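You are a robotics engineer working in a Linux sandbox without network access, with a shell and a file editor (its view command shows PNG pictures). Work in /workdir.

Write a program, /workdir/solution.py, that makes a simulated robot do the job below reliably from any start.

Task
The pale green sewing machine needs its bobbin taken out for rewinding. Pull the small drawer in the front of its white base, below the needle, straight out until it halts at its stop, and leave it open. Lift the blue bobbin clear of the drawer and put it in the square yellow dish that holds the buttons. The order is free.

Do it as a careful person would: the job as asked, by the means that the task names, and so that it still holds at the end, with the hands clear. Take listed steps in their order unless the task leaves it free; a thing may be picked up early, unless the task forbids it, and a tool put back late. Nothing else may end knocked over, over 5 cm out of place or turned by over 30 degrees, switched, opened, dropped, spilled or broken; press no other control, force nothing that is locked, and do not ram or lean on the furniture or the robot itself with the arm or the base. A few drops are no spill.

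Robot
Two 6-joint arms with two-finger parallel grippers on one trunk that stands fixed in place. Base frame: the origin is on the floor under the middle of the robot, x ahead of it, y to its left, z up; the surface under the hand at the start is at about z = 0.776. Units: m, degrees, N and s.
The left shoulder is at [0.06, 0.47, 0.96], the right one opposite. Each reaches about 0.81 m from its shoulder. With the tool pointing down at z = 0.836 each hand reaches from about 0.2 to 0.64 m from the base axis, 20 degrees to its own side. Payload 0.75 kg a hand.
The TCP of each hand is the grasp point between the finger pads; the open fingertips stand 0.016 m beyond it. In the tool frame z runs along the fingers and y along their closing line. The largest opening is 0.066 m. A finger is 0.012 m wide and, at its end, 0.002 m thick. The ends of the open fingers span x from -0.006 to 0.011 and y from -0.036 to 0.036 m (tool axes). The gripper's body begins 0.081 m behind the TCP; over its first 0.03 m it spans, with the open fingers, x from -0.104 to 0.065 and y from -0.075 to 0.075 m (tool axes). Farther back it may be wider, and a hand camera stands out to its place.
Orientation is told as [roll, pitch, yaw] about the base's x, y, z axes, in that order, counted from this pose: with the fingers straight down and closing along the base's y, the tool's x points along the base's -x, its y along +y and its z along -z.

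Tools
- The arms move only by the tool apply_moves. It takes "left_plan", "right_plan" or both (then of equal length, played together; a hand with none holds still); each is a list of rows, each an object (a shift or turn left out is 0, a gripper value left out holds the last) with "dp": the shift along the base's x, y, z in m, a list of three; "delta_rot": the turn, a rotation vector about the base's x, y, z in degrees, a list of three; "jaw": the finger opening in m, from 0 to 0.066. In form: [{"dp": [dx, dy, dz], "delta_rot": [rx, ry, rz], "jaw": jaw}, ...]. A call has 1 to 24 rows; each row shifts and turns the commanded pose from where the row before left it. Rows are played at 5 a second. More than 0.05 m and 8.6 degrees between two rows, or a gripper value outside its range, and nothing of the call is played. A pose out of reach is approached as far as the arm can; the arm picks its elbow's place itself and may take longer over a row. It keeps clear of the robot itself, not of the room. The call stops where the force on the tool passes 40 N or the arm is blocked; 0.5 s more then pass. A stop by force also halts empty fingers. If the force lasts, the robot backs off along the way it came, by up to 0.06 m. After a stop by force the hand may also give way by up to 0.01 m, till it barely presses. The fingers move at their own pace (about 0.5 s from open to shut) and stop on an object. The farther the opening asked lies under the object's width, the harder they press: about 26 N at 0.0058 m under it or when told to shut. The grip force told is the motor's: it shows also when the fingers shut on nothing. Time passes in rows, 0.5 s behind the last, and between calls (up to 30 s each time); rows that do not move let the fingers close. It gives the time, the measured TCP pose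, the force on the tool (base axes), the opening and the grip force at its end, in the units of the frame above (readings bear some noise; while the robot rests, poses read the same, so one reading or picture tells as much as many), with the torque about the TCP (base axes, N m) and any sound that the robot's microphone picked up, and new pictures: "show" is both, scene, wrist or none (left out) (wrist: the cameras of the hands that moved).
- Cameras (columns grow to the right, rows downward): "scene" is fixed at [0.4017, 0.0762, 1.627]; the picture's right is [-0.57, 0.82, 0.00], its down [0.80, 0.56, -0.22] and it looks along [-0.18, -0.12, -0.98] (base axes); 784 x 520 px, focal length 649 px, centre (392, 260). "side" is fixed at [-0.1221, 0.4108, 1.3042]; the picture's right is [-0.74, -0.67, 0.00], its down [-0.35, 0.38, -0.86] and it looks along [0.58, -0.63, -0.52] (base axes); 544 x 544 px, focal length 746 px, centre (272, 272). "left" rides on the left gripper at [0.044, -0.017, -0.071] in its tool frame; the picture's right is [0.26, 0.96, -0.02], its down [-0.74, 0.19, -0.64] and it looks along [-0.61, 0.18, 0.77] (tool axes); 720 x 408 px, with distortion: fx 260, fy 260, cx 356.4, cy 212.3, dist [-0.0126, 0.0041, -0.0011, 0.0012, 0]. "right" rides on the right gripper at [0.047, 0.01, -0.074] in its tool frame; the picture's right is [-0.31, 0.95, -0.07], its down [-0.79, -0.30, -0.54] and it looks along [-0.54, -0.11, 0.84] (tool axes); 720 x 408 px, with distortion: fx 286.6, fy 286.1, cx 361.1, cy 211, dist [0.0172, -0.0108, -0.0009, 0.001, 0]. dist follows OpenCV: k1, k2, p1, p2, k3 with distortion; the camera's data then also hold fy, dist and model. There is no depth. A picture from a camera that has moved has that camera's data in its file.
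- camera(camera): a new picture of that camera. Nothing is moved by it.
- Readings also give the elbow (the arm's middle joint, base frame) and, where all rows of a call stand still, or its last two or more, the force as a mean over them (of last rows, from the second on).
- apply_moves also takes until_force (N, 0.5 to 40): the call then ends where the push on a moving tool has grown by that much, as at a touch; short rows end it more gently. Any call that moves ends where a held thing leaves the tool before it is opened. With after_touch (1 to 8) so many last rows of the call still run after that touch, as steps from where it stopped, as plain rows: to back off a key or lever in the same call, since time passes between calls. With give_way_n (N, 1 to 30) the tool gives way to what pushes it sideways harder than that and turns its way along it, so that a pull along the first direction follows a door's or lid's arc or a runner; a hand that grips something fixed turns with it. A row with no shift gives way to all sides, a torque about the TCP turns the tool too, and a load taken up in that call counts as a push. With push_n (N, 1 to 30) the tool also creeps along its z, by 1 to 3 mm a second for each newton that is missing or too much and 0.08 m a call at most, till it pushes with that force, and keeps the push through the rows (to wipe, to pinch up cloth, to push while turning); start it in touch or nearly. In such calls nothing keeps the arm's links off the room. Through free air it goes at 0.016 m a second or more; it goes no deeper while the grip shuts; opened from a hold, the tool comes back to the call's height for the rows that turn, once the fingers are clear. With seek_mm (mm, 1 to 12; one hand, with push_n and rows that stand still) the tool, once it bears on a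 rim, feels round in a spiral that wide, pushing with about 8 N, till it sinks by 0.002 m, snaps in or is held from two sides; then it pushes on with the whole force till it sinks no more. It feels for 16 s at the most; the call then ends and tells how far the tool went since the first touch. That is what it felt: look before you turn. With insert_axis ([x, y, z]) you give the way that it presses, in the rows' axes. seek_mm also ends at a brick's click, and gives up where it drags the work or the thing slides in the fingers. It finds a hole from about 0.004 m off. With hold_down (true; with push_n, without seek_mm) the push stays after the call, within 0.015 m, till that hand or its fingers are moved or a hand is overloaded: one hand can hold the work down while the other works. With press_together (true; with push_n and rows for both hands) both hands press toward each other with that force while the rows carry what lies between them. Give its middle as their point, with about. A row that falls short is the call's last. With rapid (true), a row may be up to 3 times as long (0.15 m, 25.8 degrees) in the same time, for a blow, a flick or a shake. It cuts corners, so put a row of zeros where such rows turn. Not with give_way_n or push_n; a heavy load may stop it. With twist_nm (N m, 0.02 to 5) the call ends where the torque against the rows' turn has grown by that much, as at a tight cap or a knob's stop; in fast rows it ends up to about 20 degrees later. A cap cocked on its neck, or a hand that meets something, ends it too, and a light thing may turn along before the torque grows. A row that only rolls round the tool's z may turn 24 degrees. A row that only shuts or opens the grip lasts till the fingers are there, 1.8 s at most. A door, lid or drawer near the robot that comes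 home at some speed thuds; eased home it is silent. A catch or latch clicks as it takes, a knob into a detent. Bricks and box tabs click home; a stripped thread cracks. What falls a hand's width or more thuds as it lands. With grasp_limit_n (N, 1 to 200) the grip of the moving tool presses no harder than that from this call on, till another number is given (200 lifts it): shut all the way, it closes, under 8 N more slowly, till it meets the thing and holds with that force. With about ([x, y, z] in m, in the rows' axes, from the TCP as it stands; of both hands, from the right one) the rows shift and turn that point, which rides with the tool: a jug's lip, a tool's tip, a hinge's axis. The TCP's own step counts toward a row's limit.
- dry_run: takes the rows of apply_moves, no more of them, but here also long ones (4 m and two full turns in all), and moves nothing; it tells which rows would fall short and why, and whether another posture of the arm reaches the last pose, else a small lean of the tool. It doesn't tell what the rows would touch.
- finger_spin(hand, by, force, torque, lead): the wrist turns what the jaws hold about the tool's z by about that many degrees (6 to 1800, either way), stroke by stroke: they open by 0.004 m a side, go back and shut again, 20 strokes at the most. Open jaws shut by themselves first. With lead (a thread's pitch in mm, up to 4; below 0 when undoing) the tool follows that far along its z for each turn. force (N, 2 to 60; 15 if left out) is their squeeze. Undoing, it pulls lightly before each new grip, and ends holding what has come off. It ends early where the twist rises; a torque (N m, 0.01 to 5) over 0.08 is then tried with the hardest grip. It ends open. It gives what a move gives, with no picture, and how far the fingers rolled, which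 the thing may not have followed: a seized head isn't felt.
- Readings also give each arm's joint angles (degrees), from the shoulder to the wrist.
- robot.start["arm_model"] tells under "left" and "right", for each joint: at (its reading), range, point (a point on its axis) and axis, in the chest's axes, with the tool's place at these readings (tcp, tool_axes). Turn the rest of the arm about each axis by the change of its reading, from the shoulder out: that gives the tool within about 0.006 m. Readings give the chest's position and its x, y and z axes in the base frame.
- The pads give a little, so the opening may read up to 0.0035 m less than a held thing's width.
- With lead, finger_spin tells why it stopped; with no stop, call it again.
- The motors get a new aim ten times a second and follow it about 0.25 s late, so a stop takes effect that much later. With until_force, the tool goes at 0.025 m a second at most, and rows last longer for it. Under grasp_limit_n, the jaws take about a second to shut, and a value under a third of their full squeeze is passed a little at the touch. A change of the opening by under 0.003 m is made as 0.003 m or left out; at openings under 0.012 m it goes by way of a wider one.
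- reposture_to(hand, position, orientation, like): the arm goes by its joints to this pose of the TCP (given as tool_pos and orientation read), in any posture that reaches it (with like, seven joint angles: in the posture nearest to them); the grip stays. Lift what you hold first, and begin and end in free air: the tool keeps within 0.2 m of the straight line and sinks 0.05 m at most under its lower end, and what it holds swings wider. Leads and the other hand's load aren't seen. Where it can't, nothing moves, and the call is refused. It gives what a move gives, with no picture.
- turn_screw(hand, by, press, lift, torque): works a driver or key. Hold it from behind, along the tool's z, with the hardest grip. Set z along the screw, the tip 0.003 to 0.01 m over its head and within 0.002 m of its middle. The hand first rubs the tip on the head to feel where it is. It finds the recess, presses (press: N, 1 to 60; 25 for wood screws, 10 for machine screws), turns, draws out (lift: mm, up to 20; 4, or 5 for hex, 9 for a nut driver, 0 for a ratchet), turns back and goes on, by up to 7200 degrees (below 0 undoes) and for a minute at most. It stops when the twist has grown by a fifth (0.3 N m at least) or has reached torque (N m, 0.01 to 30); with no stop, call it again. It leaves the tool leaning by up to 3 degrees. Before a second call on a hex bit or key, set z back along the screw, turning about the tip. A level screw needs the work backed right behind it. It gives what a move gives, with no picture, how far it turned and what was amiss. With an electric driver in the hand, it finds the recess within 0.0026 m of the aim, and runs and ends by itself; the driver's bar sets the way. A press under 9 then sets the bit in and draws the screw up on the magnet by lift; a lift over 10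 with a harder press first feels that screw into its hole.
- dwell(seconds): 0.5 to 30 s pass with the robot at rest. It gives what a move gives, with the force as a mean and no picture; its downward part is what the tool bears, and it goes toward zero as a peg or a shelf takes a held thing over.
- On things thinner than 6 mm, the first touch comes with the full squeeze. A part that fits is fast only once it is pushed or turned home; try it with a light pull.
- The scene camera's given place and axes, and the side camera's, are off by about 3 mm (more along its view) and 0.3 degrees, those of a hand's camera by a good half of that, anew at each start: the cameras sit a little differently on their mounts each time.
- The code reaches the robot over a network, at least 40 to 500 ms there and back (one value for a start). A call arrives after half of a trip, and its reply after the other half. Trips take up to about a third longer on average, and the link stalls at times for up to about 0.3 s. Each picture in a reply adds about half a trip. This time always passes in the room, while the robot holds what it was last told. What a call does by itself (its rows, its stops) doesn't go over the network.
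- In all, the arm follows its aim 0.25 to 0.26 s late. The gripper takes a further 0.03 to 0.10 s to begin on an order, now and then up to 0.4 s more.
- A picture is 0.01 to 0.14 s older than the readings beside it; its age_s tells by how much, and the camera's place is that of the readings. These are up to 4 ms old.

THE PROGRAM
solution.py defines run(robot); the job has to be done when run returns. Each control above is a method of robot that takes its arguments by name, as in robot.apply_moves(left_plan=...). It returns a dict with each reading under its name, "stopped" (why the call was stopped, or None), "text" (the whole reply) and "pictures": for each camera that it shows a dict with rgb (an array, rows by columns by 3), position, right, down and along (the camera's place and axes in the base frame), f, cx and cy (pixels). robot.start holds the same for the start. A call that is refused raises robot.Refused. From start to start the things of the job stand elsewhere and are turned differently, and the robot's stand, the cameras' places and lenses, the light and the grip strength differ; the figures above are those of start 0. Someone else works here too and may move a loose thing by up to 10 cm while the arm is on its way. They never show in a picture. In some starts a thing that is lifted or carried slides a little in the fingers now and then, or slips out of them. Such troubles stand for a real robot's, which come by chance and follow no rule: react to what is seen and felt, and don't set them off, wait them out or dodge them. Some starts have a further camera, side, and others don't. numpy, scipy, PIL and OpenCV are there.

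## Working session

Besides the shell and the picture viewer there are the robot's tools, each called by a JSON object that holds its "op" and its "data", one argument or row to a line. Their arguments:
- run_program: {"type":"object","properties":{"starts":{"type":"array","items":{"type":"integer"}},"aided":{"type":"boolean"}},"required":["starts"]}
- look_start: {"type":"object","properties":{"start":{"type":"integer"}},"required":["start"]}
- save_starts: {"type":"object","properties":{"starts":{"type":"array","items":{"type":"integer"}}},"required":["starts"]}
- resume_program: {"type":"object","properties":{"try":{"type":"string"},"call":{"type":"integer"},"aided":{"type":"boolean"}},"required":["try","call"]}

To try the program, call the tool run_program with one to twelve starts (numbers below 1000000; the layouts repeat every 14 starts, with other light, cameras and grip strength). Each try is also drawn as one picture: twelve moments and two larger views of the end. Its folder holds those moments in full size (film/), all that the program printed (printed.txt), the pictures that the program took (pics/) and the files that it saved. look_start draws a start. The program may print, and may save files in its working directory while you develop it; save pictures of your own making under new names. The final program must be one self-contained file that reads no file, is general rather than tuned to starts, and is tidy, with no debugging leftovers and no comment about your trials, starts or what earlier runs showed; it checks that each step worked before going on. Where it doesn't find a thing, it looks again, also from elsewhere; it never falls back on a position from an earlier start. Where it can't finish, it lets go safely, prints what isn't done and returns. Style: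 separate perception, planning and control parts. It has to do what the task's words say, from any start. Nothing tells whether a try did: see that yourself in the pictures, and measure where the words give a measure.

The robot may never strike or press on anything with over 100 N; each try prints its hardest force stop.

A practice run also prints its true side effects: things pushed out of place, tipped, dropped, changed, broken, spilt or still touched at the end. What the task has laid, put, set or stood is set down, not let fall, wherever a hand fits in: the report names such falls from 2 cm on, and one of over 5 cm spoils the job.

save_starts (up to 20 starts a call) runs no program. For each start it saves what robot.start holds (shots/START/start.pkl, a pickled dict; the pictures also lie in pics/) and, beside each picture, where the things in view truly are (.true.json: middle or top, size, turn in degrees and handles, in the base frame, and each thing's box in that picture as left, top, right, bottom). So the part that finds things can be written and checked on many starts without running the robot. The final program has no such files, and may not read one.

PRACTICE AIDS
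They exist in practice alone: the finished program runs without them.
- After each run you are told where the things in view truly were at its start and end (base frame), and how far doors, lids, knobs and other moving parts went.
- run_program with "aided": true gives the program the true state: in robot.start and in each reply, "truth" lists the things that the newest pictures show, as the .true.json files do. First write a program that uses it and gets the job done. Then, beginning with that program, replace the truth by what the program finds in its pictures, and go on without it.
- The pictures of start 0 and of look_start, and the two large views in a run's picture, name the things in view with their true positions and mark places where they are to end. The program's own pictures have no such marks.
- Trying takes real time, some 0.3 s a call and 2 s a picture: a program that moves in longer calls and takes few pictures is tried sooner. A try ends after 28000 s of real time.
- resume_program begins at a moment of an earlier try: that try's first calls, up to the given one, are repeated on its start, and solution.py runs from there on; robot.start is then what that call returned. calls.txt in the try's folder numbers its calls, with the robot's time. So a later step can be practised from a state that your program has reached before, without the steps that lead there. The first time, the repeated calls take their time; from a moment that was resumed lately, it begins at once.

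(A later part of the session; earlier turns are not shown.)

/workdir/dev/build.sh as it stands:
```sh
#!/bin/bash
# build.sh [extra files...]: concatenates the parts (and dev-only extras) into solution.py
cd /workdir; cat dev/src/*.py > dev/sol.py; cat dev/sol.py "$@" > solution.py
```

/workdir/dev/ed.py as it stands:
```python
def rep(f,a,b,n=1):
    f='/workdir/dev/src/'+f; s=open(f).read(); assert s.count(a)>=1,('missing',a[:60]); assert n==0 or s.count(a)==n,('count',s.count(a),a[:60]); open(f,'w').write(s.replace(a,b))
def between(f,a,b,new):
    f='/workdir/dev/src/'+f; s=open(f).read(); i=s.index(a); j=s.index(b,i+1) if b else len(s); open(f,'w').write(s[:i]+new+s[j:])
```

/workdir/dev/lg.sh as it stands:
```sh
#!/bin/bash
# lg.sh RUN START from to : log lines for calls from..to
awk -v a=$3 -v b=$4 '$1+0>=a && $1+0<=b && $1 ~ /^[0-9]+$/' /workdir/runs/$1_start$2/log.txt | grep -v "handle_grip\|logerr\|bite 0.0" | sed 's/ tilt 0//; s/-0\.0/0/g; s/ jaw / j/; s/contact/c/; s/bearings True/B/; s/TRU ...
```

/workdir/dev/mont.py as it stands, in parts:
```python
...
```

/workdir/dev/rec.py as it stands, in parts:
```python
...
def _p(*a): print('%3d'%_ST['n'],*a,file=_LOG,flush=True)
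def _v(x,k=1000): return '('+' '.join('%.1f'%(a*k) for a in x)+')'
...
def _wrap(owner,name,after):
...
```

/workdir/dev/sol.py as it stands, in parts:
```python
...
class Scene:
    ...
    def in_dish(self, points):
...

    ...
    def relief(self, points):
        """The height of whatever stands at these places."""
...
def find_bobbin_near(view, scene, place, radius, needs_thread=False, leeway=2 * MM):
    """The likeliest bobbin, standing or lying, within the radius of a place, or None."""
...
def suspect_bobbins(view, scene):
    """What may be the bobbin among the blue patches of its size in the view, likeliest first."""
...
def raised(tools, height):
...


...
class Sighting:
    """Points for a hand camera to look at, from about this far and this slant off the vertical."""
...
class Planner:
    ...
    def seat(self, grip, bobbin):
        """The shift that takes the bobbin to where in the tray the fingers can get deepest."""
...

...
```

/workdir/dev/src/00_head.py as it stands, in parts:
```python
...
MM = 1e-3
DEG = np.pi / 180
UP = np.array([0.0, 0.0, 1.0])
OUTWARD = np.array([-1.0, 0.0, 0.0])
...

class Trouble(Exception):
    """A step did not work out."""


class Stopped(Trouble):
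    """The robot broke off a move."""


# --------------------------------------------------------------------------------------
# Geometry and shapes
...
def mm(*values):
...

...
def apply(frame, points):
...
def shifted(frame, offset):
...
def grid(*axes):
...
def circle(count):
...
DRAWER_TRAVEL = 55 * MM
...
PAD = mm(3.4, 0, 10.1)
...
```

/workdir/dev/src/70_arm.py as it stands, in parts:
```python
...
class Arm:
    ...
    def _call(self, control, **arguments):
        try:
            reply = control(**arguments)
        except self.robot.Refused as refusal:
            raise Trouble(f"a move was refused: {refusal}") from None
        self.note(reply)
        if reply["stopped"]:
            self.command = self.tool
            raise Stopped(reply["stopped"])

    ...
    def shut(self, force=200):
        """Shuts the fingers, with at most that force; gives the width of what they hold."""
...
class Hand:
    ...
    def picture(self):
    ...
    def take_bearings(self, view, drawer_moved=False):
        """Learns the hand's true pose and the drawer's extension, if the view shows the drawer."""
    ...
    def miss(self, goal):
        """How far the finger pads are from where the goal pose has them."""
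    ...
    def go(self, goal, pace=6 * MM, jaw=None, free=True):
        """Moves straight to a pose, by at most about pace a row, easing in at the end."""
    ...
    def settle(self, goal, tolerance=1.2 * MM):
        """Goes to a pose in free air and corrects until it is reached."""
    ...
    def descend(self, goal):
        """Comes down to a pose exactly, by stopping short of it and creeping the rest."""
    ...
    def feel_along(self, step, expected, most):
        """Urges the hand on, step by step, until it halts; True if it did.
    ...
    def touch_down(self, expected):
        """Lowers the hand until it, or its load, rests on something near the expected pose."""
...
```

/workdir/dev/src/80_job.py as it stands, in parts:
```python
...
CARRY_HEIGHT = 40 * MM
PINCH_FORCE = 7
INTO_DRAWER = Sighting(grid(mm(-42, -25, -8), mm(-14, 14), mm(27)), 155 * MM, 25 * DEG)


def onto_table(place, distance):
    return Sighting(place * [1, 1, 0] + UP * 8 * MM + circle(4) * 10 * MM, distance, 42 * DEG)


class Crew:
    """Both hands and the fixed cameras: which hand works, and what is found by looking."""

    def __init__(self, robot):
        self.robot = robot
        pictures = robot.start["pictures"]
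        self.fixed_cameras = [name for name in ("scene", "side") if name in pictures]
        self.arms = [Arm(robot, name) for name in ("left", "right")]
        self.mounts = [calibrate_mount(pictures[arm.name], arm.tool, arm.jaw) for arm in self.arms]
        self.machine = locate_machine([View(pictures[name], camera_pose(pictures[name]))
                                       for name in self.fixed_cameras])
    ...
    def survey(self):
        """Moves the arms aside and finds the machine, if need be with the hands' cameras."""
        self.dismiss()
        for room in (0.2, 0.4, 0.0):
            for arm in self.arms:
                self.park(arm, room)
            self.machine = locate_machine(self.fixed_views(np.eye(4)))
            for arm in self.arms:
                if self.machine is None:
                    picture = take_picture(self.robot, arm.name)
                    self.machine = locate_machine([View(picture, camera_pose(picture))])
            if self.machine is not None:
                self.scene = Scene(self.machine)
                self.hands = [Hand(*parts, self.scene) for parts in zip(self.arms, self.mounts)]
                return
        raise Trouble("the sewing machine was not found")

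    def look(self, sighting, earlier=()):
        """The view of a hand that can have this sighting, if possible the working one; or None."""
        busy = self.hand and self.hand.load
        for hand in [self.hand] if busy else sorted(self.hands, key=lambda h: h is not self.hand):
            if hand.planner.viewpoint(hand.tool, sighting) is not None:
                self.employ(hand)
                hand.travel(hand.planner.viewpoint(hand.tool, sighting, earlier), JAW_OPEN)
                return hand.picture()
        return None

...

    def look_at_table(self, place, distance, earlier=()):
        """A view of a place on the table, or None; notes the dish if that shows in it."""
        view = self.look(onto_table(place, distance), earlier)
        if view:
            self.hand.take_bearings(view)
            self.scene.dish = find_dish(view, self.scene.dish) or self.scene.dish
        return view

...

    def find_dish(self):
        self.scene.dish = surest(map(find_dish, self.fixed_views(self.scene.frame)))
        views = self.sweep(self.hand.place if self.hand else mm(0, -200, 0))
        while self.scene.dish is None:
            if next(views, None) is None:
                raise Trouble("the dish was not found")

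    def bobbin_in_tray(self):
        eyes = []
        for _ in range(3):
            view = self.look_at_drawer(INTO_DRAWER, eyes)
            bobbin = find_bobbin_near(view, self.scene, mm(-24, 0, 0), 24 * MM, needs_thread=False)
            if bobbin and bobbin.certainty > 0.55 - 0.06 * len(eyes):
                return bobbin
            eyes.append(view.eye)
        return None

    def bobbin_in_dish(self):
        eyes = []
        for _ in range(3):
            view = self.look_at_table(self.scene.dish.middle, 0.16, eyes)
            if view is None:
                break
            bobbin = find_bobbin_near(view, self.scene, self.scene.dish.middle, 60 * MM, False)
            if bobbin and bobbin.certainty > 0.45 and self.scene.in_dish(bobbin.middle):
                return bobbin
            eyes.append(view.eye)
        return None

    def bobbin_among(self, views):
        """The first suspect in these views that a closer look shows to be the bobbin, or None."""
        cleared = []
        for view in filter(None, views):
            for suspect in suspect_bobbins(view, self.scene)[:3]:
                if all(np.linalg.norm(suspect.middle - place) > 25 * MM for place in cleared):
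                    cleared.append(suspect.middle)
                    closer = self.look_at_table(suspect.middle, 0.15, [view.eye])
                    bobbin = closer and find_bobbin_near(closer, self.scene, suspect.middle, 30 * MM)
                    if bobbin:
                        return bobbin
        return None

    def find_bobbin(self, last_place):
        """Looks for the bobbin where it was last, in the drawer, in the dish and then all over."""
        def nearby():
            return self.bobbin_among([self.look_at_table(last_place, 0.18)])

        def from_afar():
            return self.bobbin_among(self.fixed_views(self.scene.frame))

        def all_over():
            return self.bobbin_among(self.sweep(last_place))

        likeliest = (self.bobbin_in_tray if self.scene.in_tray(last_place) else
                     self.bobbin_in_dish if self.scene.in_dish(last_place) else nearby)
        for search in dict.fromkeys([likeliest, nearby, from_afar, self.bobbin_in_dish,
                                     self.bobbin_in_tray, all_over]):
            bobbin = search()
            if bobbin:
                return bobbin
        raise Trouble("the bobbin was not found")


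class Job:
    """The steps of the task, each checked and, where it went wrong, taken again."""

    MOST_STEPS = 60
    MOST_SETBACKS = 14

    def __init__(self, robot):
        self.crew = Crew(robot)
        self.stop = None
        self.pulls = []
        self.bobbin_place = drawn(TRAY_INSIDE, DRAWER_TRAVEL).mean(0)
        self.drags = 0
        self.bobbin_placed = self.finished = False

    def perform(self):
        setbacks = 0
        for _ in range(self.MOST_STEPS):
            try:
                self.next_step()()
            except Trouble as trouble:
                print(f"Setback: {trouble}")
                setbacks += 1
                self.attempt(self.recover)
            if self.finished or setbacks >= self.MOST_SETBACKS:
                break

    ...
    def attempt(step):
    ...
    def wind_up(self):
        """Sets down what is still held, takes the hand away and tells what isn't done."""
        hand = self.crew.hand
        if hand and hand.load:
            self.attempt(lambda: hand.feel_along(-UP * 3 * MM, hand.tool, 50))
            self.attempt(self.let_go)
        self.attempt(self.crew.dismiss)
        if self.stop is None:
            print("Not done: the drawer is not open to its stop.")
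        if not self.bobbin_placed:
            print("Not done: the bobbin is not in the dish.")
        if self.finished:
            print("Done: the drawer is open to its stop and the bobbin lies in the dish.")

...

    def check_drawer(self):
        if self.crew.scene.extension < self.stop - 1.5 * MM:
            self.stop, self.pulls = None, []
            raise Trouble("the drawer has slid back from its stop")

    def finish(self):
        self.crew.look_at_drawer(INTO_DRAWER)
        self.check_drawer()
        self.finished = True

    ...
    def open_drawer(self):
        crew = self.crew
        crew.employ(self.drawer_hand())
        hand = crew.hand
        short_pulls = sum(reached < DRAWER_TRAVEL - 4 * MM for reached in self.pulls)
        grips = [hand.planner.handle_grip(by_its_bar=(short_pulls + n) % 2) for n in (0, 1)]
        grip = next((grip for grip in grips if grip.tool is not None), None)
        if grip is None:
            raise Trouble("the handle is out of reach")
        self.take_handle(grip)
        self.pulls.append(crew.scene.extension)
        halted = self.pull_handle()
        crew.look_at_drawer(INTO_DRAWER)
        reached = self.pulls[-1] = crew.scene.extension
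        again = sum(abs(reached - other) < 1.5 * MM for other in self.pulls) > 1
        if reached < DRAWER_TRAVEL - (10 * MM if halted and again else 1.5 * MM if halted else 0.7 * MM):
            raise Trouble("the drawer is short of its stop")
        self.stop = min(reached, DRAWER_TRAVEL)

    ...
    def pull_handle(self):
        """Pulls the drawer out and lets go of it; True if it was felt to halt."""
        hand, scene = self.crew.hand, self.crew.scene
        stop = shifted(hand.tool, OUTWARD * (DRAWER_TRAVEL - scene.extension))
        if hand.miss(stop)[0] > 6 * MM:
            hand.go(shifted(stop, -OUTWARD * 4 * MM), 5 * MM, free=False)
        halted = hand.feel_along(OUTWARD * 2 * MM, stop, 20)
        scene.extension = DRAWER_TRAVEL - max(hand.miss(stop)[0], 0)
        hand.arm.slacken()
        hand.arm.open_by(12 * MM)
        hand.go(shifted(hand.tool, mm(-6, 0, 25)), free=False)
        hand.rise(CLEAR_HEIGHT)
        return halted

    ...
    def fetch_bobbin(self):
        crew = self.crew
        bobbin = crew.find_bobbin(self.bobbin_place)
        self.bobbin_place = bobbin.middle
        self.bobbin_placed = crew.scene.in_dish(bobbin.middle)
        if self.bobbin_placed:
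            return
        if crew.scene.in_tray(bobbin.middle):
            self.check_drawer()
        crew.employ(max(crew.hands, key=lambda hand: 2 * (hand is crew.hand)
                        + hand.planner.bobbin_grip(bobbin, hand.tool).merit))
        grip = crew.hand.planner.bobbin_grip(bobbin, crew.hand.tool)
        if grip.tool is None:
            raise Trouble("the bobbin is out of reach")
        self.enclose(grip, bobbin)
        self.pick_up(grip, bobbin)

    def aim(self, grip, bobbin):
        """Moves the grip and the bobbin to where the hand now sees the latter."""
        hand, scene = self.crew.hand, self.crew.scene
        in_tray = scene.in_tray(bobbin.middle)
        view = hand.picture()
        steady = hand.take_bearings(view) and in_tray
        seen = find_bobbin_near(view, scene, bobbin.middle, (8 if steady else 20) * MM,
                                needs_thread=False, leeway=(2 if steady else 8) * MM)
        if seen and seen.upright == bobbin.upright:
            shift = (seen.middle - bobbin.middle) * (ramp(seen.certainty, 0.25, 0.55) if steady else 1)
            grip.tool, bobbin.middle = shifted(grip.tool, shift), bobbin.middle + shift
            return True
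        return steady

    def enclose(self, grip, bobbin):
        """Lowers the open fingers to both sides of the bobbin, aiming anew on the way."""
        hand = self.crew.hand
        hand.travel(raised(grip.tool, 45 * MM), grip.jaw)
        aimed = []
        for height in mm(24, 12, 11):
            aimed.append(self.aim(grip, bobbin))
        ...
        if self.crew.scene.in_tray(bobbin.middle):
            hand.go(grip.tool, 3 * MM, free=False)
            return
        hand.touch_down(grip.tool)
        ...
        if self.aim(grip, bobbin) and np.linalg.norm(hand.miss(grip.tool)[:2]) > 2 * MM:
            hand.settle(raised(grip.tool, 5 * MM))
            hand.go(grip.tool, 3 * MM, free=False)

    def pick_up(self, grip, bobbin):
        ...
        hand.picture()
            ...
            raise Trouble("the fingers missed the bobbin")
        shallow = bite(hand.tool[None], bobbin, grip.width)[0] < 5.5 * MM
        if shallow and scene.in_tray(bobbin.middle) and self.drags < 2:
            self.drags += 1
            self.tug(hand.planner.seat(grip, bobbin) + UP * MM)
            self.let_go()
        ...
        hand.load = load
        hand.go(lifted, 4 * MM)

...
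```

```bash
cd /workdir && cat > dev/tmp.py <<'EOF'
import sys; sys.path.insert(0,'dev')
from ed import *
between('00_head.py','class Trouble','\n\n# ----','''class Trouble(Exception):
    """A step did not work out; weight tells how much that counts toward giving up."""
    weight = 1


class NotFound(Trouble):
    """A whole search came to nothing."""
    weight = 6
''')
rep('70_arm.py','raise Stopped(reply["stopped"])','''raise Trouble(f"a move was stopped: {reply['stopped']}")''')
J='80_job.py'
between(J,'def onto_table','\n\nclass Crew','''def onto_table(place, distance, finger_height=70 * MM):
    points = place * [1, 1, 0] + UP * 8 * MM + circle(4) * 10 * MM
    return Sighting(points, distance, 42 * DEG, finger_height)
''')
rep(J,'raise Trouble("the sewing machine was not found")','raise NotFound("the sewing machine was not found")')
rep(J,'raise Trouble("the dish was not found")','raise NotFound("the dish was not found")')
rep(J,'raise Trouble("the bobbin was not found")','raise NotFound("the bobbin was not found")')
between(J,'    def look_at_table','    def find_dish','''    def look_at_table(self, sighting, earlier=()):
        """A view of a place on the table, or None; notes the dish if that shows in it."""
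        view = self.look(sighting, earlier)
        if view:
            self.hand.take_bearings(view)
            self.scene.dish = find_dish(view, self.scene.dish) or self.scene.dish
        return view

    def sweep(self, start):
        """Views of the table before and beside the machine, beginning near a place."""
        places = np.vstack([grid(mm(-70), mm(-400, -250, -100, 100, 250), [0]), mm(90, 190, 0)])
        for place in sorted(places, key=lambda place: np.linalg.norm(place - start)):
            view = self.look_at_table(onto_table(place, 0.24, 95 * MM))
            if view:
                yield view

''')
rep(J,'mm(-24, 0, 0), 24 * MM, needs_thread=False)','mm(-24, 0, 0), 24 * MM)')
between(J,'    def bobbin_in_dish','    def find_bobbin','''    def bobbin_in_dish(self):
        eyes = []
        for _ in range(3):
            view = self.look_at_table(onto_table(self.scene.dish.middle, 0.16, 55 * MM), eyes)
            if view is None:
                break
            bobbin = find_bobbin_near(view, self.scene, self.scene.dish.middle, 60 * MM)
            if bobbin and bobbin.certainty > 0.47 and self.scene.in_dish(bobbin.middle):
                return bobbin
            eyes.append(view.eye)
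        return None

    def bobbin_at(self, place, first_eye):
        """The bobbin, if a closer look from elsewhere shows it near that place."""
        eyes = [first_eye]
        for _ in range(2):
            view = self.look_at_table(onto_table(place, 0.185), eyes)
            if view is None:
                break
            bobbin = find_bobbin_near(view, self.scene, place, 30 * MM, needs_thread=True)
            if bobbin and bobbin.certainty > 0.42:
                return bobbin
            eyes.append(view.eye)
        return None

    def bobbin_among(self, views):
        """The first suspect in these views that turns out to be the bobbin, or None."""
        cleared = []
        for view in filter(None, views):
            for suspect in suspect_bobbins(view, self.scene)[:3]:
                if all(np.linalg.norm(suspect.middle - place) > 25 * MM for place in cleared):
                    cleared.append(suspect.middle)
                    bobbin = self.bobbin_at(suspect.middle, view.eye)
                    if bobbin:
                        return bobbin
        return None

''')
rep(J,'self.look_at_table(last_place, 0.18)','self.look_at_table(onto_table(last_place, 0.19))')
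rep(J,'MOST_SETBACKS = 14','MOST_SETBACKS = 16')
rep(J,'setbacks += 1','setbacks += trouble.weight')
rep(J,'''        self.drags = 0
        self.bobbin_placed''','''        self.drags = 0
        self.grip_lift = 0.0
        self.bobbin_placed''')
rep(J,'''            self.attempt(lambda: hand.feel_along(-UP * 3 * MM, hand.tool, 50))
''','''            below = hand.scene.relief(hand.place + grid(*[np.arange(-20, 21) * MM] * 2, [0])).max()
            self.attempt(lambda: hand.touch_down(raised(hand.tool, below - hand.tip_height)))
''')
rep(J,'''    def check_drawer(self):
        if self.crew.scene.extension < self.stop - 1.5 * MM:''','''    def check_drawer(self, tolerance):
        if self.crew.scene.extension < self.stop - tolerance:''')
rep(J,'''        self.check_drawer()
        self.finished''','''        self.check_drawer(STOP_TOLERANCE)
        self.finished''')
rep(J,'self.check_drawer()','self.check_drawer(6 * MM)')
rep(J,'PINCH_FORCE = 7\n','STOP_TOLERANCE = 0.8 * MM\nPINCH_FORCE = 7\n')
between(J,'        again = sum(','        self.stop = min','''        stays_there = halted and sum(abs(reached - other) < MM for other in self.pulls) >= 3
        if reached < DRAWER_TRAVEL - (10 * MM if stays_there else STOP_TOLERANCE):
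            raise Trouble("the drawer is short of its stop")
''')
rep(J,'''        if hand.miss(stop)[0] > 6 * MM:
            hand.go(shifted(stop, -OUTWARD * 4 * MM), 5 * MM, free=False)
''','''        hand.go(shifted(hand.tool, OUTWARD * max(hand.miss(stop)[0] - 4 * MM, 2 * MM)), 5 * MM, free=False)
''')
rep(J,'''            raise Trouble("the bobbin is out of reach")
''','''            raise Trouble("the bobbin is out of reach")
        grip.tool = raised(grip.tool, self.grip_lift)
''')
rep(J,'''MM,
                                needs_thread=False, leeway''','''MM,
                                leeway''')
rep(J,'''            hand.go(grip.tool, 3 * MM, free=False)
            return''','''            hand.descend(grip.tool)
            return''')
rep(J,'''            hand.settle(raised(grip.tool, 5 * MM))
            hand.go(grip.tool, 3 * MM, free=False)''','''            hand.settle(raised(grip.tool, 7 * MM))
            hand.descend(grip.tool)''')
between(J,'        hand.picture()\n        if not -3.5','        shallow = ','''        excess = hand.arm.shut(PINCH_FORCE) - grip.width
        if not -3.5 * MM < excess < 1.8 * MM:
            # Too wide, the fingers have a wall too; too narrow, they passed over the bobbin.
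            self.grip_lift = np.clip(self.grip_lift + np.sign(excess) * 1.5 * MM, -3 * MM, 3 * MM)
            raise Trouble("the fingers missed the bobbin")
''')
rep(J,'seat(grip, bobbin) + UP * MM)','seat(grip, bobbin) + UP * 3 * MM)')
rep(J,'''        self.drags = 0
        hand.arm.shut()''','''        self.drags, self.grip_lift = 0, 0.0
        hand.arm.shut()''')
rep(J,'hand.go(lifted, 4 * MM)','hand.settle(lifted, 2.5 * MM)')
EOF
python dev/tmp.py; grep -n "Stopped" dev/src/* dev/rec.py; cat >> dev/rec.py <<'EOF'
_pick=Job.pick_up
def _pick2(j,*a): j.crew.hand.picture(); return _pick(j,*a)
Job.pick_up=_pick2
_wrap(Hand,'descend',lambda r,h,g:_p('  descended',_v(apply(g,PAD)),'miss',_v(h.miss(g))))
_wrap(Arm,'turn_command',lambda r,a,c:_p('  creep',_v(apply(_ST['crew'].hand.tool,PAD))))
EOF
dev/build.sh dev/rec.py; python -c "import solution"
```

```text
(no output)
```

{"op": "run_program", "data": {
  "starts": [0,3,5,7,10,13],
  "aided": true
}}

```text
start 0: the program ran to its end; ended at 322 s after 126 calls; force stops 0; side effects: none; picture: runs/013_start0/film.png
truly, at the start (base frame, m): sewing machine bobbin drawer middle [0.47, 0.084, 0.795], slid to 0.0 (shut 0.0, open 0.055); fitted bobbin middle [0.478, 0.096, 0.796], turned 30.0 degrees; button saucer top [0.369, -0.096, 0.779], turned 180.0 degrees; sewing machine start button middle [0.489, -0.16, 0.876], slid to -0.0 (shut 0.0, open 0.003); sewing machine power switch middle [0.482, -0.215, 0.872], turned to -0.0 degrees (shut 0.0, open 36.0); sewing machine bobbin winder middle [0.559, -0.175, 1.053], slid to 0.0 (shut 0.0, open 0.02); sewing button middle [0.344, -0.119, 0.782], turned 180.0 degrees; button saucer middle [0.369, -0.096, 0.786], turned 180.0 degrees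; sewing button middle [0.344, -0.069, 0.782], turned 180.0 degrees; sewing button middle [0.394, -0.122, 0.782], turned 180.0 degrees; sewing machine middle [0.547, -0.04, 0.918], turned -90.0 degrees; sewing button middle [0.395, -0.072, 0.782], turned 180.0 degrees; sewing machine needle bar middle [0.541, 0.084, 0.893], slid to -0.0 (shut 0.0, open 0.012); sewing machine hand wheel middle [0.553, -0.259, 0.986], turned to 0.0 degrees (shut 0.0, open 360.0); sewing machine presser foot middle [0.562, 0.127, 0.892], slid to 0.0 (shut 0.0, open 0.012); denim patch middle [0.436, 0.322, 0.777], its own corners [[0.515, 0.258, 0.778], [0.498, 0.395, 0.777], [0.361, 0.383, 0.777], [0.378, 0.247, 0.778]], 100% lying open
truly, at the end (base frame, m): sewing machine bobbin drawer middle [0.415, 0.084, 0.795], slid to 0.055 (shut 0.0, open 0.055); fitted bobbin middle [0.368, -0.094, 0.786], turned -20.0 degrees; button saucer top [0.37, -0.095, 0.779], turned 180.0 degrees; thread spool middle [0.393, -0.351, 0.791], turned 90.0 degrees; empty bobbin middle [0.413, -0.411, 0.781], turned 90.0 degrees; denim patch middle [0.436, 0.322, 0.777], its own corners [[0.515, 0.258, 0.778], [0.498, 0.395, 0.777], [0.361, 0.383, 0.777], [0.378, 0.247, 0.778]], 100% lying open; sewing machine hand wheel middle [0.553, -0.259, 0.986], turned to 0.0 degrees (shut 0.0, open 360.0); sewing machine power switch middle [0.482, -0.215, 0.872], turned to -0.0 degrees (shut 0.0, open 36.0); water distiller start button middle [0.42, -0.776, 0.879], slid to -0.0 (shut 0.0, open 0.003); sewing machine bobbin winder middle [0.559, -0.175, 1.053], slid to 0.0 (shut 0.0, open 0.02); sewing machine presser foot middle [0.562, 0.127, 0.892], slid to 0.0 (shut 0.0, open 0.012); sewing machine start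 button middle [0.489, -0.16, 0.876], slid to -0.0 (shut 0.0, open 0.003); sewing machine needle bar middle [0.541, 0.084, 0.893], slid to -0.0 (shut 0.0, open 0.012); sewing button middle [0.344, -0.119, 0.782], turned 180.0 degrees; sewing button middle [0.394, -0.122, 0.782], turned 180.0 degrees
truly, parts that move: sewing machine bobbin drawer slides from 0 (shut) to 55 (open) mm: 0 at the start, 0 to 55 on the way, 55 at the end; sewing machine start button slides from 0 (shut) to 3 (open) mm: -0 at the start, -0 to -0 on the way, -0 at the end; sewing machine power switch turns from 0 (shut) to 36 (open) degrees: -0 at the start, -0 to -0 on the way, -0 at the end; sewing machine bobbin winder slides from 0 (shut) to 20 (open) mm: 0 at the start, 0 to 0 on the way, 0 at the end; sewing machine needle bar slides from 0 (shut) to 12 (open) mm: -0 at the start, -0 to -0 on the way, -0 at the end; sewing machine hand wheel turns from 0 (shut) to 360 (open) degrees: 0 at the start, 0 to 0 on the way, 0 at the end; sewing machine presser foot slides from 0 (shut) to 12 (open) mm: 0 at the start, 0 to 0 on the way, 0 at the end; water distiller start button slides from 0 (shut) to 3 (open) mm: -0 at the start, -0 to -0 on the way, -0 at the end
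Setback: the drawer has slid back from its stop
Done: the drawer is open to its stop and the bobbin lies in the dish.

start 3: the program ran to its end; ended at 238 s after 104 calls; force stops 0; side effects: none; picture: runs/013_start3/film.png
truly, at the start (base frame, m): sewing machine bobbin drawer middle [0.549, 0.527, 0.807], slid to 0.0 (shut 0.0, open 0.055); fitted bobbin middle [0.568, 0.535, 0.808], turned 158.0 degrees; button saucer top [0.455, 0.433, 0.79], turned -2.0 degrees; sewing button middle [0.431, 0.46, 0.793], turned -2.0 degrees; sewing button middle [0.429, 0.41, 0.793], turned -2.0 degrees; thread spool middle [0.447, 0.097, 0.801], turned 166.0 degrees; button saucer middle [0.455, 0.433, 0.797], turned -2.0 degrees; empty bobbin middle [0.464, 0.036, 0.793], turned 87.0 degrees; sewing button middle [0.48, 0.456, 0.793], turned -2.0 degrees; sewing button middle [0.479, 0.406, 0.793], turned -2.0 degrees; sewing machine needle bar middle [0.62, 0.523, 0.904], slid to -0.0 (shut 0.0, open 0.012); sewing machine start button middle [0.554, 0.282, 0.887], slid to -0.0 (shut 0.0, open 0.003); sewing machine middle [0.619, 0.398, 0.929], turned -93.0 degrees; sewing machine presser foot middle [0.643, 0.564, 0.904], slid to 0.0 (shut 0.0, open 0.012); sewing machine power switch middle [0.544, 0.227, 0.884], turned to -0.0 degrees (shut 0.0, open 36.0); sewing machine hand wheel middle [0.612, 0.179, 0.997], turned to 0.0 degrees (shut 0.0, open 360.0)
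truly, at the end (base frame, m): sewing machine bobbin drawer middle [0.494, 0.53, 0.807], slid to 0.055 (shut 0.0, open 0.055); fitted bobbin middle [0.459, 0.434, 0.797], turned 159.0 degrees; button saucer top [0.457, 0.433, 0.79], turned -2.0 degrees; water distiller start button middle [0.449, -0.329, 0.89], slid to -0.0 (shut 0.0, open 0.003); empty bobbin middle [0.464, 0.036, 0.793], turned 87.0 degrees; distilled water jug middle [0.497, -0.394, 0.941], turned 107.0 degrees; thread spool middle [0.447, 0.097, 0.801], turned 166.0 degrees; sewing button middle [0.433, 0.459, 0.793], turned -2.0 degrees
truly, parts that move: sewing machine bobbin drawer slides from 0 (shut) to 55 (open) mm: 0 at the start, 0 to 55 on the way, 55 at the end; sewing machine needle bar slides from 0 (shut) to 12 (open) mm: -0 at the start, -0 to -0 on the way, -0 at the end; sewing machine start button slides from 0 (shut) to 3 (open) mm: -0 at the start, -0 to -0 on the way, -0 at the end; sewing machine presser foot slides from 0 (shut) to 12 (open) mm: 0 at the start, 0 to 0 on the way, 0 at the end; sewing machine power switch turns from 0 (shut) to 36 (open) degrees: -0 at the start, -0 to -0 on the way, -0 at the end; sewing machine hand wheel turns from 0 (shut) to 360 (open) degrees: 0 at the start, 0 to 0 on the way, 0 at the end; water distiller start button slides from 0 (shut) to 3 (open) mm: -0 at the start, -0 to -0 on the way, -0 at the end; sewing machine bobbin winder slides from 0 (shut) to 20 (open) mm: 0 at the start, 0 to 0 on the way, 0 at the end
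Done: the drawer is open to its stop and the bobbin lies in the dish.

start 5: the program ran to its end; ended at 544 s after 199 calls; force stops 0; side effects: none; picture: runs/013_start5/film.png
truly, at the start (base frame, m): sewing machine bobbin drawer middle [0.472, 0.058, 0.792], slid to 0.0 (shut 0.0, open 0.055); fitted bobbin middle [0.481, 0.071, 0.793], turned 6.0 degrees; button saucer top [0.35, -0.195, 0.776], turned 163.0 degrees; sewing machine bobbin winder middle [0.539, -0.208, 1.05], slid to 0.0 (shut 0.0, open 0.02); sewing machine needle bar middle [0.543, 0.052, 0.889], slid to -0.0 (shut 0.0, open 0.012); sewing machine start button middle [0.471, -0.188, 0.872], slid to -0.0 (shut 0.0, open 0.003); sewing machine presser foot middle [0.568, 0.092, 0.889], slid to 0.0 (shut 0.0, open 0.012); sewing button middle [0.333, -0.161, 0.779], turned 163.0 degrees; sewing machine power switch middle [0.459, -0.242, 0.869], turned to -0.0 degrees (shut 0.0, open 36.0); sewing button middle [0.318, -0.211, 0.779], turned 163.0 degrees; button saucer middle [0.35, -0.195, 0.783], turned 163.0 degrees; sewing machine middle [0.538, -0.073, 0.914], turned -95.0 degrees; sewing button middle [0.384, -0.179, 0.779], turned 163.0 degrees; sewing machine hand wheel middle [0.525, -0.291, 0.982], turned to 0.0 degrees (shut 0.0, open 360.0); sewing button middle [0.367, -0.229, 0.779], turned 163.0 degrees; denim patch middle [0.459, 0.297, 0.774], its own corners [[0.532, 0.227, 0.775], [0.527, 0.365, 0.774], [0.39, 0.365, 0.774], [0.395, 0.228, 0.775]], 100% lying open
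truly, at the end (base frame, m): sewing machine bobbin drawer middle [0.418, 0.063, 0.792], slid to 0.055 (shut 0.0, open 0.055); fitted bobbin middle [0.347, -0.193, 0.782], turned -10.0 degrees; button saucer top [0.352, -0.194, 0.776], turned 163.0 degrees; thread spool middle [0.358, -0.369, 0.794], turned 85.0 degrees; empty bobbin middle [0.373, -0.43, 0.778], turned 85.0 degrees; sewing machine hand wheel middle [0.525, -0.291, 0.982], turned to 0.0 degrees (shut 0.0, open 360.0); denim patch middle [0.459, 0.297, 0.774], its own corners [[0.532, 0.227, 0.775], [0.527, 0.365, 0.774], [0.39, 0.365, 0.774], [0.395, 0.228, 0.775]], 100% lying open; sewing machine power switch middle [0.459, -0.242, 0.869], turned to -0.0 degrees (shut 0.0, open 36.0); water distiller start button middle [0.349, -0.795, 0.875], slid to -0.0 (shut 0.0, open 0.003); sewing machine bobbin winder middle [0.539, -0.208, 1.05], slid to 0.0 (shut 0.0, open 0.02); sewing button middle [0.369, -0.229, 0.779], turned 163.0 degrees; sewing button middle [0.319, -0.211, 0.779], turned 163.0 degrees; sewing machine start button middle [0.471, -0.188, 0.872], slid to -0.0 (shut 0.0, open 0.003); handkerchief middle [0.508, 0.504, 0.773], its own corners [[0.59, 0.386, 0.775], [0.626, 0.581, 0.773], [0.431, 0.617, 0.775], [0.395, 0.423, 0.775]], 100% lying open; button saucer middle [0.352, -0.194, 0.783], turned 163.0 degrees; sewing machine presser foot middle [0.568, 0.092, 0.889], slid to 0.0 (shut 0.0, open 0.012)
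truly, parts that move: sewing machine bobbin drawer slides from 0 (shut) to 55 (open) mm: 0 at the start, 0 to 55 on the way, 55 at the end; sewing machine bobbin winder slides from 0 (shut) to 20 (open) mm: 0 at the start, 0 to 0 on the way, 0 at the end; sewing machine needle bar slides from 0 (shut) to 12 (open) mm: -0 at the start, -0 to -0 on the way, -0 at the end; sewing machine start button slides from 0 (shut) to 3 (open) mm: -0 at the start, -0 to -0 on the way, -0 at the end; sewing machine presser foot slides from 0 (shut) to 12 (open) mm: 0 at the start, 0 to 0 on the way, 0 at the end; sewing machine power switch turns from 0 (shut) to 36 (open) degrees: -0 at the start, -0 to -0 on the way, -0 at the end; sewing machine hand wheel turns from 0 (shut) to 360 (open) degrees: 0 at the start, 0 to 0 on the way, 0 at the end; water distiller start button slides from 0 (shut) to 3 (open) mm: -0 at the start, -0 to -0 on the way, -0 at the end
Setback: the fingers missed the bobbin
Setback: the drawer has slid back from its stop
Done: the drawer is open to its stop and the bobbin lies in the dish.

start 7: the program ran to its end; ended at 231 s after 105 calls; force stops 0; side effects: none; picture: runs/013_start7/film.png
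truly, at the start (base frame, m): sewing machine bobbin drawer middle [0.496, 0.08, 0.8], slid to 0.0 (shut 0.0, open 0.055); fitted bobbin middle [0.509, 0.07, 0.801], turned -39.0 degrees; button saucer top [0.41, -0.177, 0.784], turned 6.0 degrees; sewing button middle [0.384, -0.155, 0.786], turned 6.0 degrees; sewing button middle [0.388, -0.202, 0.786], turned 6.0 degrees; button saucer middle [0.41, -0.177, 0.791], turned 6.0 degrees; sewing button middle [0.431, -0.152, 0.786], turned 6.0 degrees; sewing machine start button middle [0.531, -0.163, 0.88], slid to -0.0 (shut 0.0, open 0.003); sewing button middle [0.436, -0.199, 0.786], turned 6.0 degrees; sewing machine power switch middle [0.528, -0.218, 0.877], turned to -0.0 degrees (shut 0.0, open 36.0); sewing machine bobbin winder middle [0.602, -0.172, 1.058], slid to 0.0 (shut 0.0, open 0.02); sewing machine middle [0.581, -0.039, 0.922], turned -86.0 degrees; sewing machine hand wheel middle [0.601, -0.257, 0.99], turned to 0.0 degrees (shut 0.0, open 360.0); thread spool middle [0.448, -0.359, 0.804], turned 94.0 degrees; sewing machine needle bar middle [0.567, 0.085, 0.897], slid to -0.0 (shut 0.0, open 0.012); sewing machine presser foot middle [0.584, 0.129, 0.897], slid to 0.0 (shut 0.0, open 0.012)
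truly, at the end (base frame, m): sewing machine bobbin drawer middle [0.441, 0.077, 0.8], slid to 0.0545 (shut 0.0, open 0.055); fitted bobbin middle [0.417, -0.181, 0.79], turned -67.0 degrees; button saucer top [0.413, -0.176, 0.784], turned 6.0 degrees; thread spool middle [0.448, -0.359, 0.804], turned 94.0 degrees; denim patch middle [0.446, 0.315, 0.782], its own corners [[0.529, 0.257, 0.783], [0.503, 0.392, 0.782], [0.367, 0.371, 0.782], [0.393, 0.236, 0.783]], 100% lying open; empty bobbin middle [0.473, -0.417, 0.786], turned 94.0 degrees; sewing machine hand wheel middle [0.601, -0.257, 0.99], turned to 0.0 degrees (shut 0.0, open 360.0); sewing machine power switch middle [0.528, -0.218, 0.877], turned to -0.0 degrees (shut 0.0, open 36.0); sewing button middle [0.391, -0.201, 0.786], turned 6.0 degrees; sewing button middle [0.438, -0.199, 0.786], turned 6.0 degrees; button saucer middle [0.413, -0.176, 0.791], turned 6.0 degrees; sewing machine presser foot middle [0.584, 0.129, 0.897], slid to 0.0 (shut 0.0, open 0.012); sewing button middle [0.387, -0.154, 0.786], turned 6.0 degrees; sewing machine start button middle [0.531, -0.163, 0.88], slid to -0.0 (shut 0.0, open 0.003); sewing machine needle bar middle [0.567, 0.085, 0.897], slid to -0.0 (shut 0.0, open 0.012); sewing machine bobbin winder middle [0.602, -0.172, 1.058], slid to 0.0 (shut 0.0, open 0.02)
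truly, parts that move: sewing machine bobbin drawer slides from 0 (shut) to 55 (open) mm: 0 at the start, 0 to 55 on the way, 54.5 at the end; sewing machine start button slides from 0 (shut) to 3 (open) mm: -0 at the start, -0 to -0 on the way, -0 at the end; sewing machine power switch turns from 0 (shut) to 36 (open) degrees: -0 at the start, -0 to -0 on the way, -0 at the end; sewing machine bobbin winder slides from 0 (shut) to 20 (open) mm: 0 at the start, 0 to 0 on the way, 0 at the end; sewing machine hand wheel turns from 0 (shut) to 360 (open) degrees: 0 at the start, 0 to 0 on the way, 0 at the end; sewing machine needle bar slides from 0 (shut) to 12 (open) mm: -0 at the start, -0 to -0 on the way, -0 at the end; sewing machine presser foot slides from 0 (shut) to 12 (open) mm: 0 at the start, 0 to 0 on the way, 0 at the end
Done: the drawer is open to its stop and the bobbin lies in the dish.

start 10: the program ran to its end; ended at 336 s after 204 calls; force stops 0; side effects: none; picture: runs/013_start10/film.png
truly, at the start (base frame, m): sewing machine bobbin drawer middle [0.533, 0.014, 0.798], slid to 0.0 (shut 0.0, open 0.055); fitted bobbin middle [0.548, 0.005, 0.799], turned 95.0 degrees; button saucer top [0.418, -0.226, 0.782], turned -119.0 degrees; sewing button middle [0.409, -0.191, 0.784], turned -119.0 degrees; sewing button middle [0.382, -0.235, 0.784], turned -119.0 degrees; button saucer middle [0.418, -0.226, 0.788], turned -119.0 degrees; sewing machine start button middle [0.553, -0.231, 0.878], slid to -0.0 (shut 0.0, open 0.003); sewing button middle [0.454, -0.217, 0.784], turned -119.0 degrees; sewing button middle [0.427, -0.26, 0.784], turned -119.0 degrees; sewing machine needle bar middle [0.605, 0.014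, 0.895], slid to -0.0 (shut 0.0, open 0.012); sewing machine power switch middle [0.546, -0.286, 0.875], turned to -0.0 degrees (shut 0.0, open 36.0); sewing machine presser foot middle [0.625, 0.056, 0.895], slid to 0.0 (shut 0.0, open 0.012); sewing machine bobbin winder middle [0.624, -0.246, 1.056], slid to 0.0 (shut 0.0, open 0.02); denim patch middle [0.499, 0.25, 0.78], its own corners [[0.578, 0.187, 0.781], [0.561, 0.324, 0.78], [0.424, 0.312, 0.78], [0.441, 0.176, 0.781]], 100% lying open; sewing machine middle [0.611, -0.111, 0.92], turned -90.0 degrees; sewing machine hand wheel middle [0.617, -0.33, 0.988], turned to 0.0 degrees (shut 0.0, open 360.0)
truly, at the end (base frame, m): sewing machine bobbin drawer middle [0.478, 0.013, 0.798], slid to 0.055 (shut 0.0, open 0.055); fitted bobbin middle [0.419, -0.224, 0.788], turned 76.0 degrees; button saucer top [0.42, -0.225, 0.782], turned -119.0 degrees; thread spool middle [0.458, -0.422, 0.799], turned 90.0 degrees; empty bobbin middle [0.478, -0.482, 0.784], turned 90.0 degrees; denim patch middle [0.499, 0.25, 0.78], its own corners [[0.578, 0.187, 0.781], [0.561, 0.324, 0.78], [0.424, 0.312, 0.78], [0.441, 0.176, 0.781]], 100% lying open; sewing machine hand wheel middle [0.617, -0.33, 0.988], turned to 0.0 degrees (shut 0.0, open 360.0); sewing machine power switch middle [0.546, -0.286, 0.875], turned to -0.0 degrees (shut 0.0, open 36.0); handkerchief middle [0.529, 0.461, 0.779], its own corners [[0.622, 0.351, 0.781], [0.64, 0.548, 0.779], [0.442, 0.566, 0.781], [0.424, 0.37, 0.781]], 100% lying open; sewing button middle [0.429, -0.259, 0.784], turned -119.0 degrees; sewing button middle [0.384, -0.234, 0.784], turned -119.0 degrees; water distiller start button middle [0.486, -0.847, 0.881],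 slid to -0.0 (shut 0.0, open 0.003); button saucer middle [0.42, -0.225, 0.788], turned -119.0 degrees; sewing machine start button middle [0.553, -0.231, 0.878], slid to -0.0 (shut 0.0, open 0.003); sewing machine bobbin winder middle [0.624, -0.246, 1.056], slid to 0.0 (shut 0.0, open 0.02); sewing button middle [0.456, -0.215, 0.784], turned -119.0 degrees
truly, parts that move: sewing machine bobbin drawer slides from 0 (shut) to 55 (open) mm: 0 at the start, 0 to 55 on the way, 55 at the end; sewing machine start button slides from 0 (shut) to 3 (open) mm: -0 at the start, -0 to -0 on the way, -0 at the end; sewing machine needle bar slides from 0 (shut) to 12 (open) mm: -0 at the start, -0 to -0 on the way, -0 at the end; sewing machine power switch turns from 0 (shut) to 36 (open) degrees: -0 at the start, -0 to -0 on the way, -0 at the end; sewing machine presser foot slides from 0 (shut) to 12 (open) mm: 0 at the start, 0 to 0 on the way, 0 at the end; sewing machine bobbin winder slides from 0 (shut) to 20 (open) mm: 0 at the start, 0 to 0 on the way, 0 at the end; sewing machine hand wheel turns from 0 (shut) to 360 (open) degrees: 0 at the start, 0 to 0 on the way, 0 at the end; water distiller start button slides from 0 (shut) to 3 (open) mm: -0 at the start, -0 to -0 on the way, -0 at the end
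Not done: the bobbin is not in the dish.

start 13: the program ran to its end; ended at 225 s after 96 calls; force stops 0; side effects: none; picture: runs/013_start13/film.png
truly, at the start (base frame, m): sewing machine bobbin drawer middle [0.499, -0.026, 0.799], slid to 0.0 (shut 0.0, open 0.055); button saucer top [0.405, -0.208, 0.782], turned -50.0 degrees; sewing machine start button middle [0.545, -0.268, 0.879], slid to -0.0 (shut 0.0, open 0.003); sewing button middle [0.368, -0.203, 0.785], turned -50.0 degrees; sewing button middle [0.4, -0.245, 0.785], turned -50.0 degrees; sewing machine bobbin winder middle [0.616, -0.275, 1.057], slid to 0.0 (shut 0.0, open 0.02); button saucer middle [0.405, -0.208, 0.789], turned -50.0 degrees; sewing button middle [0.409, -0.171, 0.785], turned -50.0 degrees; sewing machine power switch middle [0.543, -0.323, 0.876], turned to -0.0 degrees (shut 0.0, open 36.0); sewing button middle [0.44, -0.212, 0.785], turned -50.0 degrees; sewing machine middle [0.589, -0.142, 0.921], turned -84.0 degrees; sewing machine presser foot middle [0.586, 0.026, 0.896], slid to 0.0 (shut 0.0, open 0.012); sewing machine hand wheel middle [0.618, -0.359, 0.989], turned to 0.0 degrees (shut 0.0, open 360.0); denim patch middle [0.44, 0.206, 0.781], its own corners [[0.525, 0.151, 0.782], [0.494, 0.286, 0.781], [0.359, 0.259, 0.781], [0.39, 0.125, 0.782]], 100% lying open; sewing machine needle bar middle [0.57, -0.019, 0.896], slid to -0.0 (shut 0.0, open 0.012); thread spool middle [0.47, -0.467, 0.802], turned 96.0 degrees
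truly, at the end (base frame, m): sewing machine bobbin drawer middle [0.445, -0.033, 0.799], slid to 0.0548 (shut 0.0, open 0.055); fitted bobbin middle [0.403, -0.208, 0.789], turned 114.0 degrees; button saucer top [0.405, -0.206, 0.782], turned -51.0 degrees; denim patch middle [0.44, 0.206, 0.781], its own corners [[0.525, 0.151, 0.782], [0.494, 0.286, 0.781], [0.359, 0.259, 0.781], [0.39, 0.125, 0.782]], 100% lying open; thread spool middle [0.47, -0.467, 0.802], turned 96.0 degrees; empty bobbin middle [0.496, -0.525, 0.785], turned 96.0 degrees; handkerchief middle [0.448, 0.418, 0.78], its own corners [[0.551, 0.319, 0.781], [0.549, 0.516, 0.78], [0.35, 0.514, 0.782], [0.353, 0.317, 0.782]], 100% lying open; sewing machine power switch middle [0.543, -0.323, 0.876], turned to -0.0 degrees (shut 0.0, open 36.0); sewing machine hand wheel middle [0.618, -0.359, 0.989], turned to 0.0 degrees (shut 0.0, open 360.0); sewing machine presser foot middle [0.586, 0.026, 0.896], slid to 0.0 (shut 0.0, open 0.012); sewing machine needle bar middle [0.57, -0.019, 0.896], slid to -0.0 (shut 0.0, open 0.012); sewing machine start button middle [0.545, -0.268, 0.879], slid to -0.0 (shut 0.0, open 0.003); sewing button middle [0.401, -0.244, 0.785], turned -51.0 degrees; sewing machine bobbin winder middle [0.616, -0.275, 1.057], slid to 0.0 (shut 0.0, open 0.02)
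truly, parts that move: sewing machine bobbin drawer slides from 0 (shut) to 55 (open) mm: 0 at the start, 0 to 55 on the way, 54.8 at the end; sewing machine start button slides from 0 (shut) to 3 (open) mm: -0 at the start, -0 to -0 on the way, -0 at the end; sewing machine bobbin winder slides from 0 (shut) to 20 (open) mm: 0 at the start, 0 to 0 on the way, 0 at the end; sewing machine power switch turns from 0 (shut) to 36 (open) degrees: -0 at the start, -0 to -0 on the way, -0 at the end; sewing machine presser foot slides from 0 (shut) to 12 (open) mm: 0 at the start, 0 to 0 on the way, 0 at the end; sewing machine hand wheel turns from 0 (shut) to 360 (open) degrees: 0 at the start, 0 to 0 on the way, 0 at the end; sewing machine needle bar slides from 0 (shut) to 12 (open) mm: -0 at the start, -0 to -0 on the way, -0 at the end
Done: the drawer is open to its stop and the bobbin lies in the dish.
```

```bash
cd /workdir && grep "==\|>>\|!!" runs/013_start10/log.txt | head -20; dev/lg.sh 013 10 84 112 | grep -v urge | head -60; echo; grep "==\|>>\|!!\|shut\|bite\|descended" runs/013_start5/log.txt | grep -v "bite 0.0" | cut -c1-130
```

```text
  0 == survey
  8 == open_drawer
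 32 == fetch_bobbin
 55 == fetch_bobbin
 79 == deliver_bobbin
 82 == find_dish
 84 == deliver_bobbin
 86 == find_dish
 88 == deliver_bobbin
 90 == find_dish
 92 == deliver_bobbin
 94 == find_dish
 96 == deliver_bobbin
 98 == find_dish
100 == deliver_bobbin
102 == find_dish
104 == deliver_bobbin
106 == find_dish
108 == deliver_bobbin
110 == find_dish
 84 dish ('(-98.3 -241.0 -0.3)', '(-98.3 -241.0 3.2)', 'c0.78') T (-98.1 -239.0 10.0)
 84 dish None T (-98.1 -239.0 10.0)
 84 == deliver_bobbin
 85 go r (-98.8 -240.8 47.9) h-14 p30 r0 miss (1.5 1.9 1.3) j19.4 
 86 picture T (-97.1 -238.0 45.0) tilt 2
 86 dish None T (-98.1 -239.0 10.0)
 86 == find_dish
 88 dish ('(-98.4 -240.7 -0.2)', '(-98.4 -240.7 3.3)', 'c0.80') T (-98.1 -239.0 10.0)
 88 dish None T (-98.1 -239.0 10.0)
 88 == deliver_bobbin
 89 go r (-98.9 -240.6 48.0) h-14 p30 r1 miss (0.4 0.8 1.4) j19.4 
 90 picture T (-98.1 -239.0 45.0) tilt 2
 90 dish None T (-98.1 -239.0 10.0)
 90 == find_dish
 92 dish ('(-98.4 -240.9 -0.3)', '(-98.4 -240.9 3.2)', 'c0.78') T (-98.1 -239.0 10.0)
 92 dish None T (-98.1 -239.0 10.0)
 92 == deliver_bobbin
 93 go r (-99.0 -240.7 48.0) h-14 p30 r1 miss (0.0 0.3 0) j19.4 
 94 picture T (-98.1 -239.0 44.0) tilt 2
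 94 dish None T (-98.1 -239.0 10.0)
 94 == find_dish
 96 dish ('(-98.4 -241.0 -0.2)', '(-98.4 -241.0 3.3)', 'c0.78') T (-98.1 -239.0 10.0)
 96 dish None T (-98.1 -239.0 10.0)
 96 == deliver_bobbin
 97 go r (-98.9 -240.9 48.0) h-14 p30 r1 miss (0.2 -1.1 -0.5) j19.4 
 98 picture T (-98.1 -241.0 44.0) tilt 2
 98 dish None T (-98.1 -239.0 10.0)
 98 == find_dish
100 dish ('(-98.5 -241.1 -0.2)', '(-98.5 -241.1 3.3)', 'c0.80') T (-98.1 -239.0 10.0)
100 dish None T (-98.1 -239.0 10.0)
100 == deliver_bobbin
101 go r (-99.1 -241.0 48.0) h-14 p30 r1 miss (-0.4 0.7 0.6) j19.4 
102 picture T (-99.1 -239.0 45.0) tilt 2
102 dish None T (-98.1 -239.0 10.0)
102 == find_dish
104 dish ('(-98.3 -241.0 -0.3)', '(-98.3 -241.0 3.2)', 'c0.79') T (-98.1 -239.0 10.0)
104 dish None T (-98.1 -239.0 10.0)
104 == deliver_bobbin
105 go r (-98.8 -240.9 48.1) h-14 p30 r1 miss (1.3 1.2 0.8) j19.4 
106 picture T (-97.1 -238.0 45.0) tilt 2
106 dish None T (-98.1 -239.0 10.0)
106 == find_dish
108 dish ('(-98.2 -240.4 -0.3)', '(-98.2 -240.4 3.2)', 'c0.79') T (-98.1 -239.0 10.0)
108 dish None T (-98.1 -239.0 10.0)
108 == deliver_bobbin
109 go r (-98.8 -240.3 48.1) h-14 p30 r1 miss (0.3 0.6 0.1) j19.4 
110 picture T (-98.1 -239.0 44.0) tilt 2
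110 dish None T (-98.1 -239.0 10.0)
110 == find_dish
112 dish ('(-98.3 -240.6 -0.3)', '(-98.3 -240.6 3.2)', 'c0.78') T (-98.1 -239.0 10.0)
112 dish None T (-98.1 -239.0 10.0)
112 == deliver_bobbin

  0 == survey
  8 == open_drawer
 18   shut () -> 44.2 33.2 (-17.0 -0.7 21.3)
 31 == fetch_bobbin
 46   descended (-30.8 13.5 28.9) miss (0.2 -0.7 0.0)
 48   shut (7,) -> 24.1 6.9 (-32.2 14.6 28.3)
 48 >> Setback: the fingers missed the bobbin
 52 == fetch_bobbin
 69   descended (-31.9 13.6 30.3) miss (0.4 -0.7 -0.3)
 71   shut (7,) -> 19.8 4.8 (-30.3 13.2 29.1)
 71 bite 1.3
 76 == fetch_bobbin
 96   descended (-27.1 -1.0 26.8) miss (2.0 -1.4 -0.2)
 98   shut (7,) -> 19.4 8.2 (-25.5 -1.1 26.5)
 98 bite 4.2
102 == fetch_bobbin
122   descended (-21.7 3.2 25.8) miss (-0.4 -1.0 -1.8)
124   shut (7,) -> 19.1 8.9 (-21.8 2.3 23.8)
124 bite 8.2
125   shut () -> 18.6 28.5 (-21.8 2.3 23.8)
128 == deliver_bobbin
132 == find_dish
134 == deliver_bobbin
136 == find_dish
138 == deliver_bobbin
140 == find_dish
142 == deliver_bobbin
144 == find_dish
146 == deliver_bobbin
148 == find_dish
150 == deliver_bobbin
161 == fetch_bobbin
164 == finish
167 >> Setback: the drawer has slid back from its stop
171 == open_drawer
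185   shut () -> 44.3 32.8 (-69.7 -1.0 23.6)
195 == finish
199 >> Done: the drawer is open to its stop and the bobbin lies in the dish.
```

```bash
cd /workdir && cat dev/rv.py | head -40; python dev/rv.py 0.8 013:10,86,90 013:5,132,136
```

```text
"""rv.py RUNDIR [n...] : montage of the run's pictures with overlays"""
import pickle,sys,cv2,glob
sys.path.insert(0,'/workdir/dev')
from mont import mont
from sol import *
from ov3 import dots,wire,crop
def load(d):
    if not d.startswith('runs'): d=glob.glob('/workdir/runs/%s_start%s'%tuple(d.split(':')))[0]
    R=pickle.load(open(d+'/rec.pkl','rb')); out=[]
    for l in R['views']:
        p=R['rec'][l['n']-1][2]['pictures'][l['hand']]; v=View(p,l['frame']); v.free=np.unpackbits(l['free'],axis=1)[:,:v.free.shape[1]].astype(np.float32); v.l=l; v.pic=p; out.append(v)
    return R,out
if __name__=='__main__':
    ims=[];lab=[]
    for a in sys.argv[2:]:
        d,*ns=a.split(','); R,V=load(d)
        for v in V:
            l=v.l
            if ns and str(l['n']) not in ns: continue
            im=(255*(v.rgb[...,::-1]/255)**.85).astype(np.uint8).copy()
            cv2.drawContours(im,cv2.findContours(np.uint8(v.free<.5),cv2.RETR_LIST,cv2.CHAIN_APPROX_SIMPLE)[0],-1,(255,0,255),1)
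            if l['hand'][0] in 'lr': dots(im,v.project(machine_outline(v.eye,l['e']).points),(0,0,255),.8)
            ims.append(cv2.resize(im,None,fx=408/im.shape[0],fy=408/im.shape[0],interpolation=cv2.INTER_AREA)); lab.append('%s %d'%(d,l['n']))
    sc=float(sys.argv[1]); mont(ims,int(2.5/sc),'/workdir/dev/a.png',sc,lab)
```

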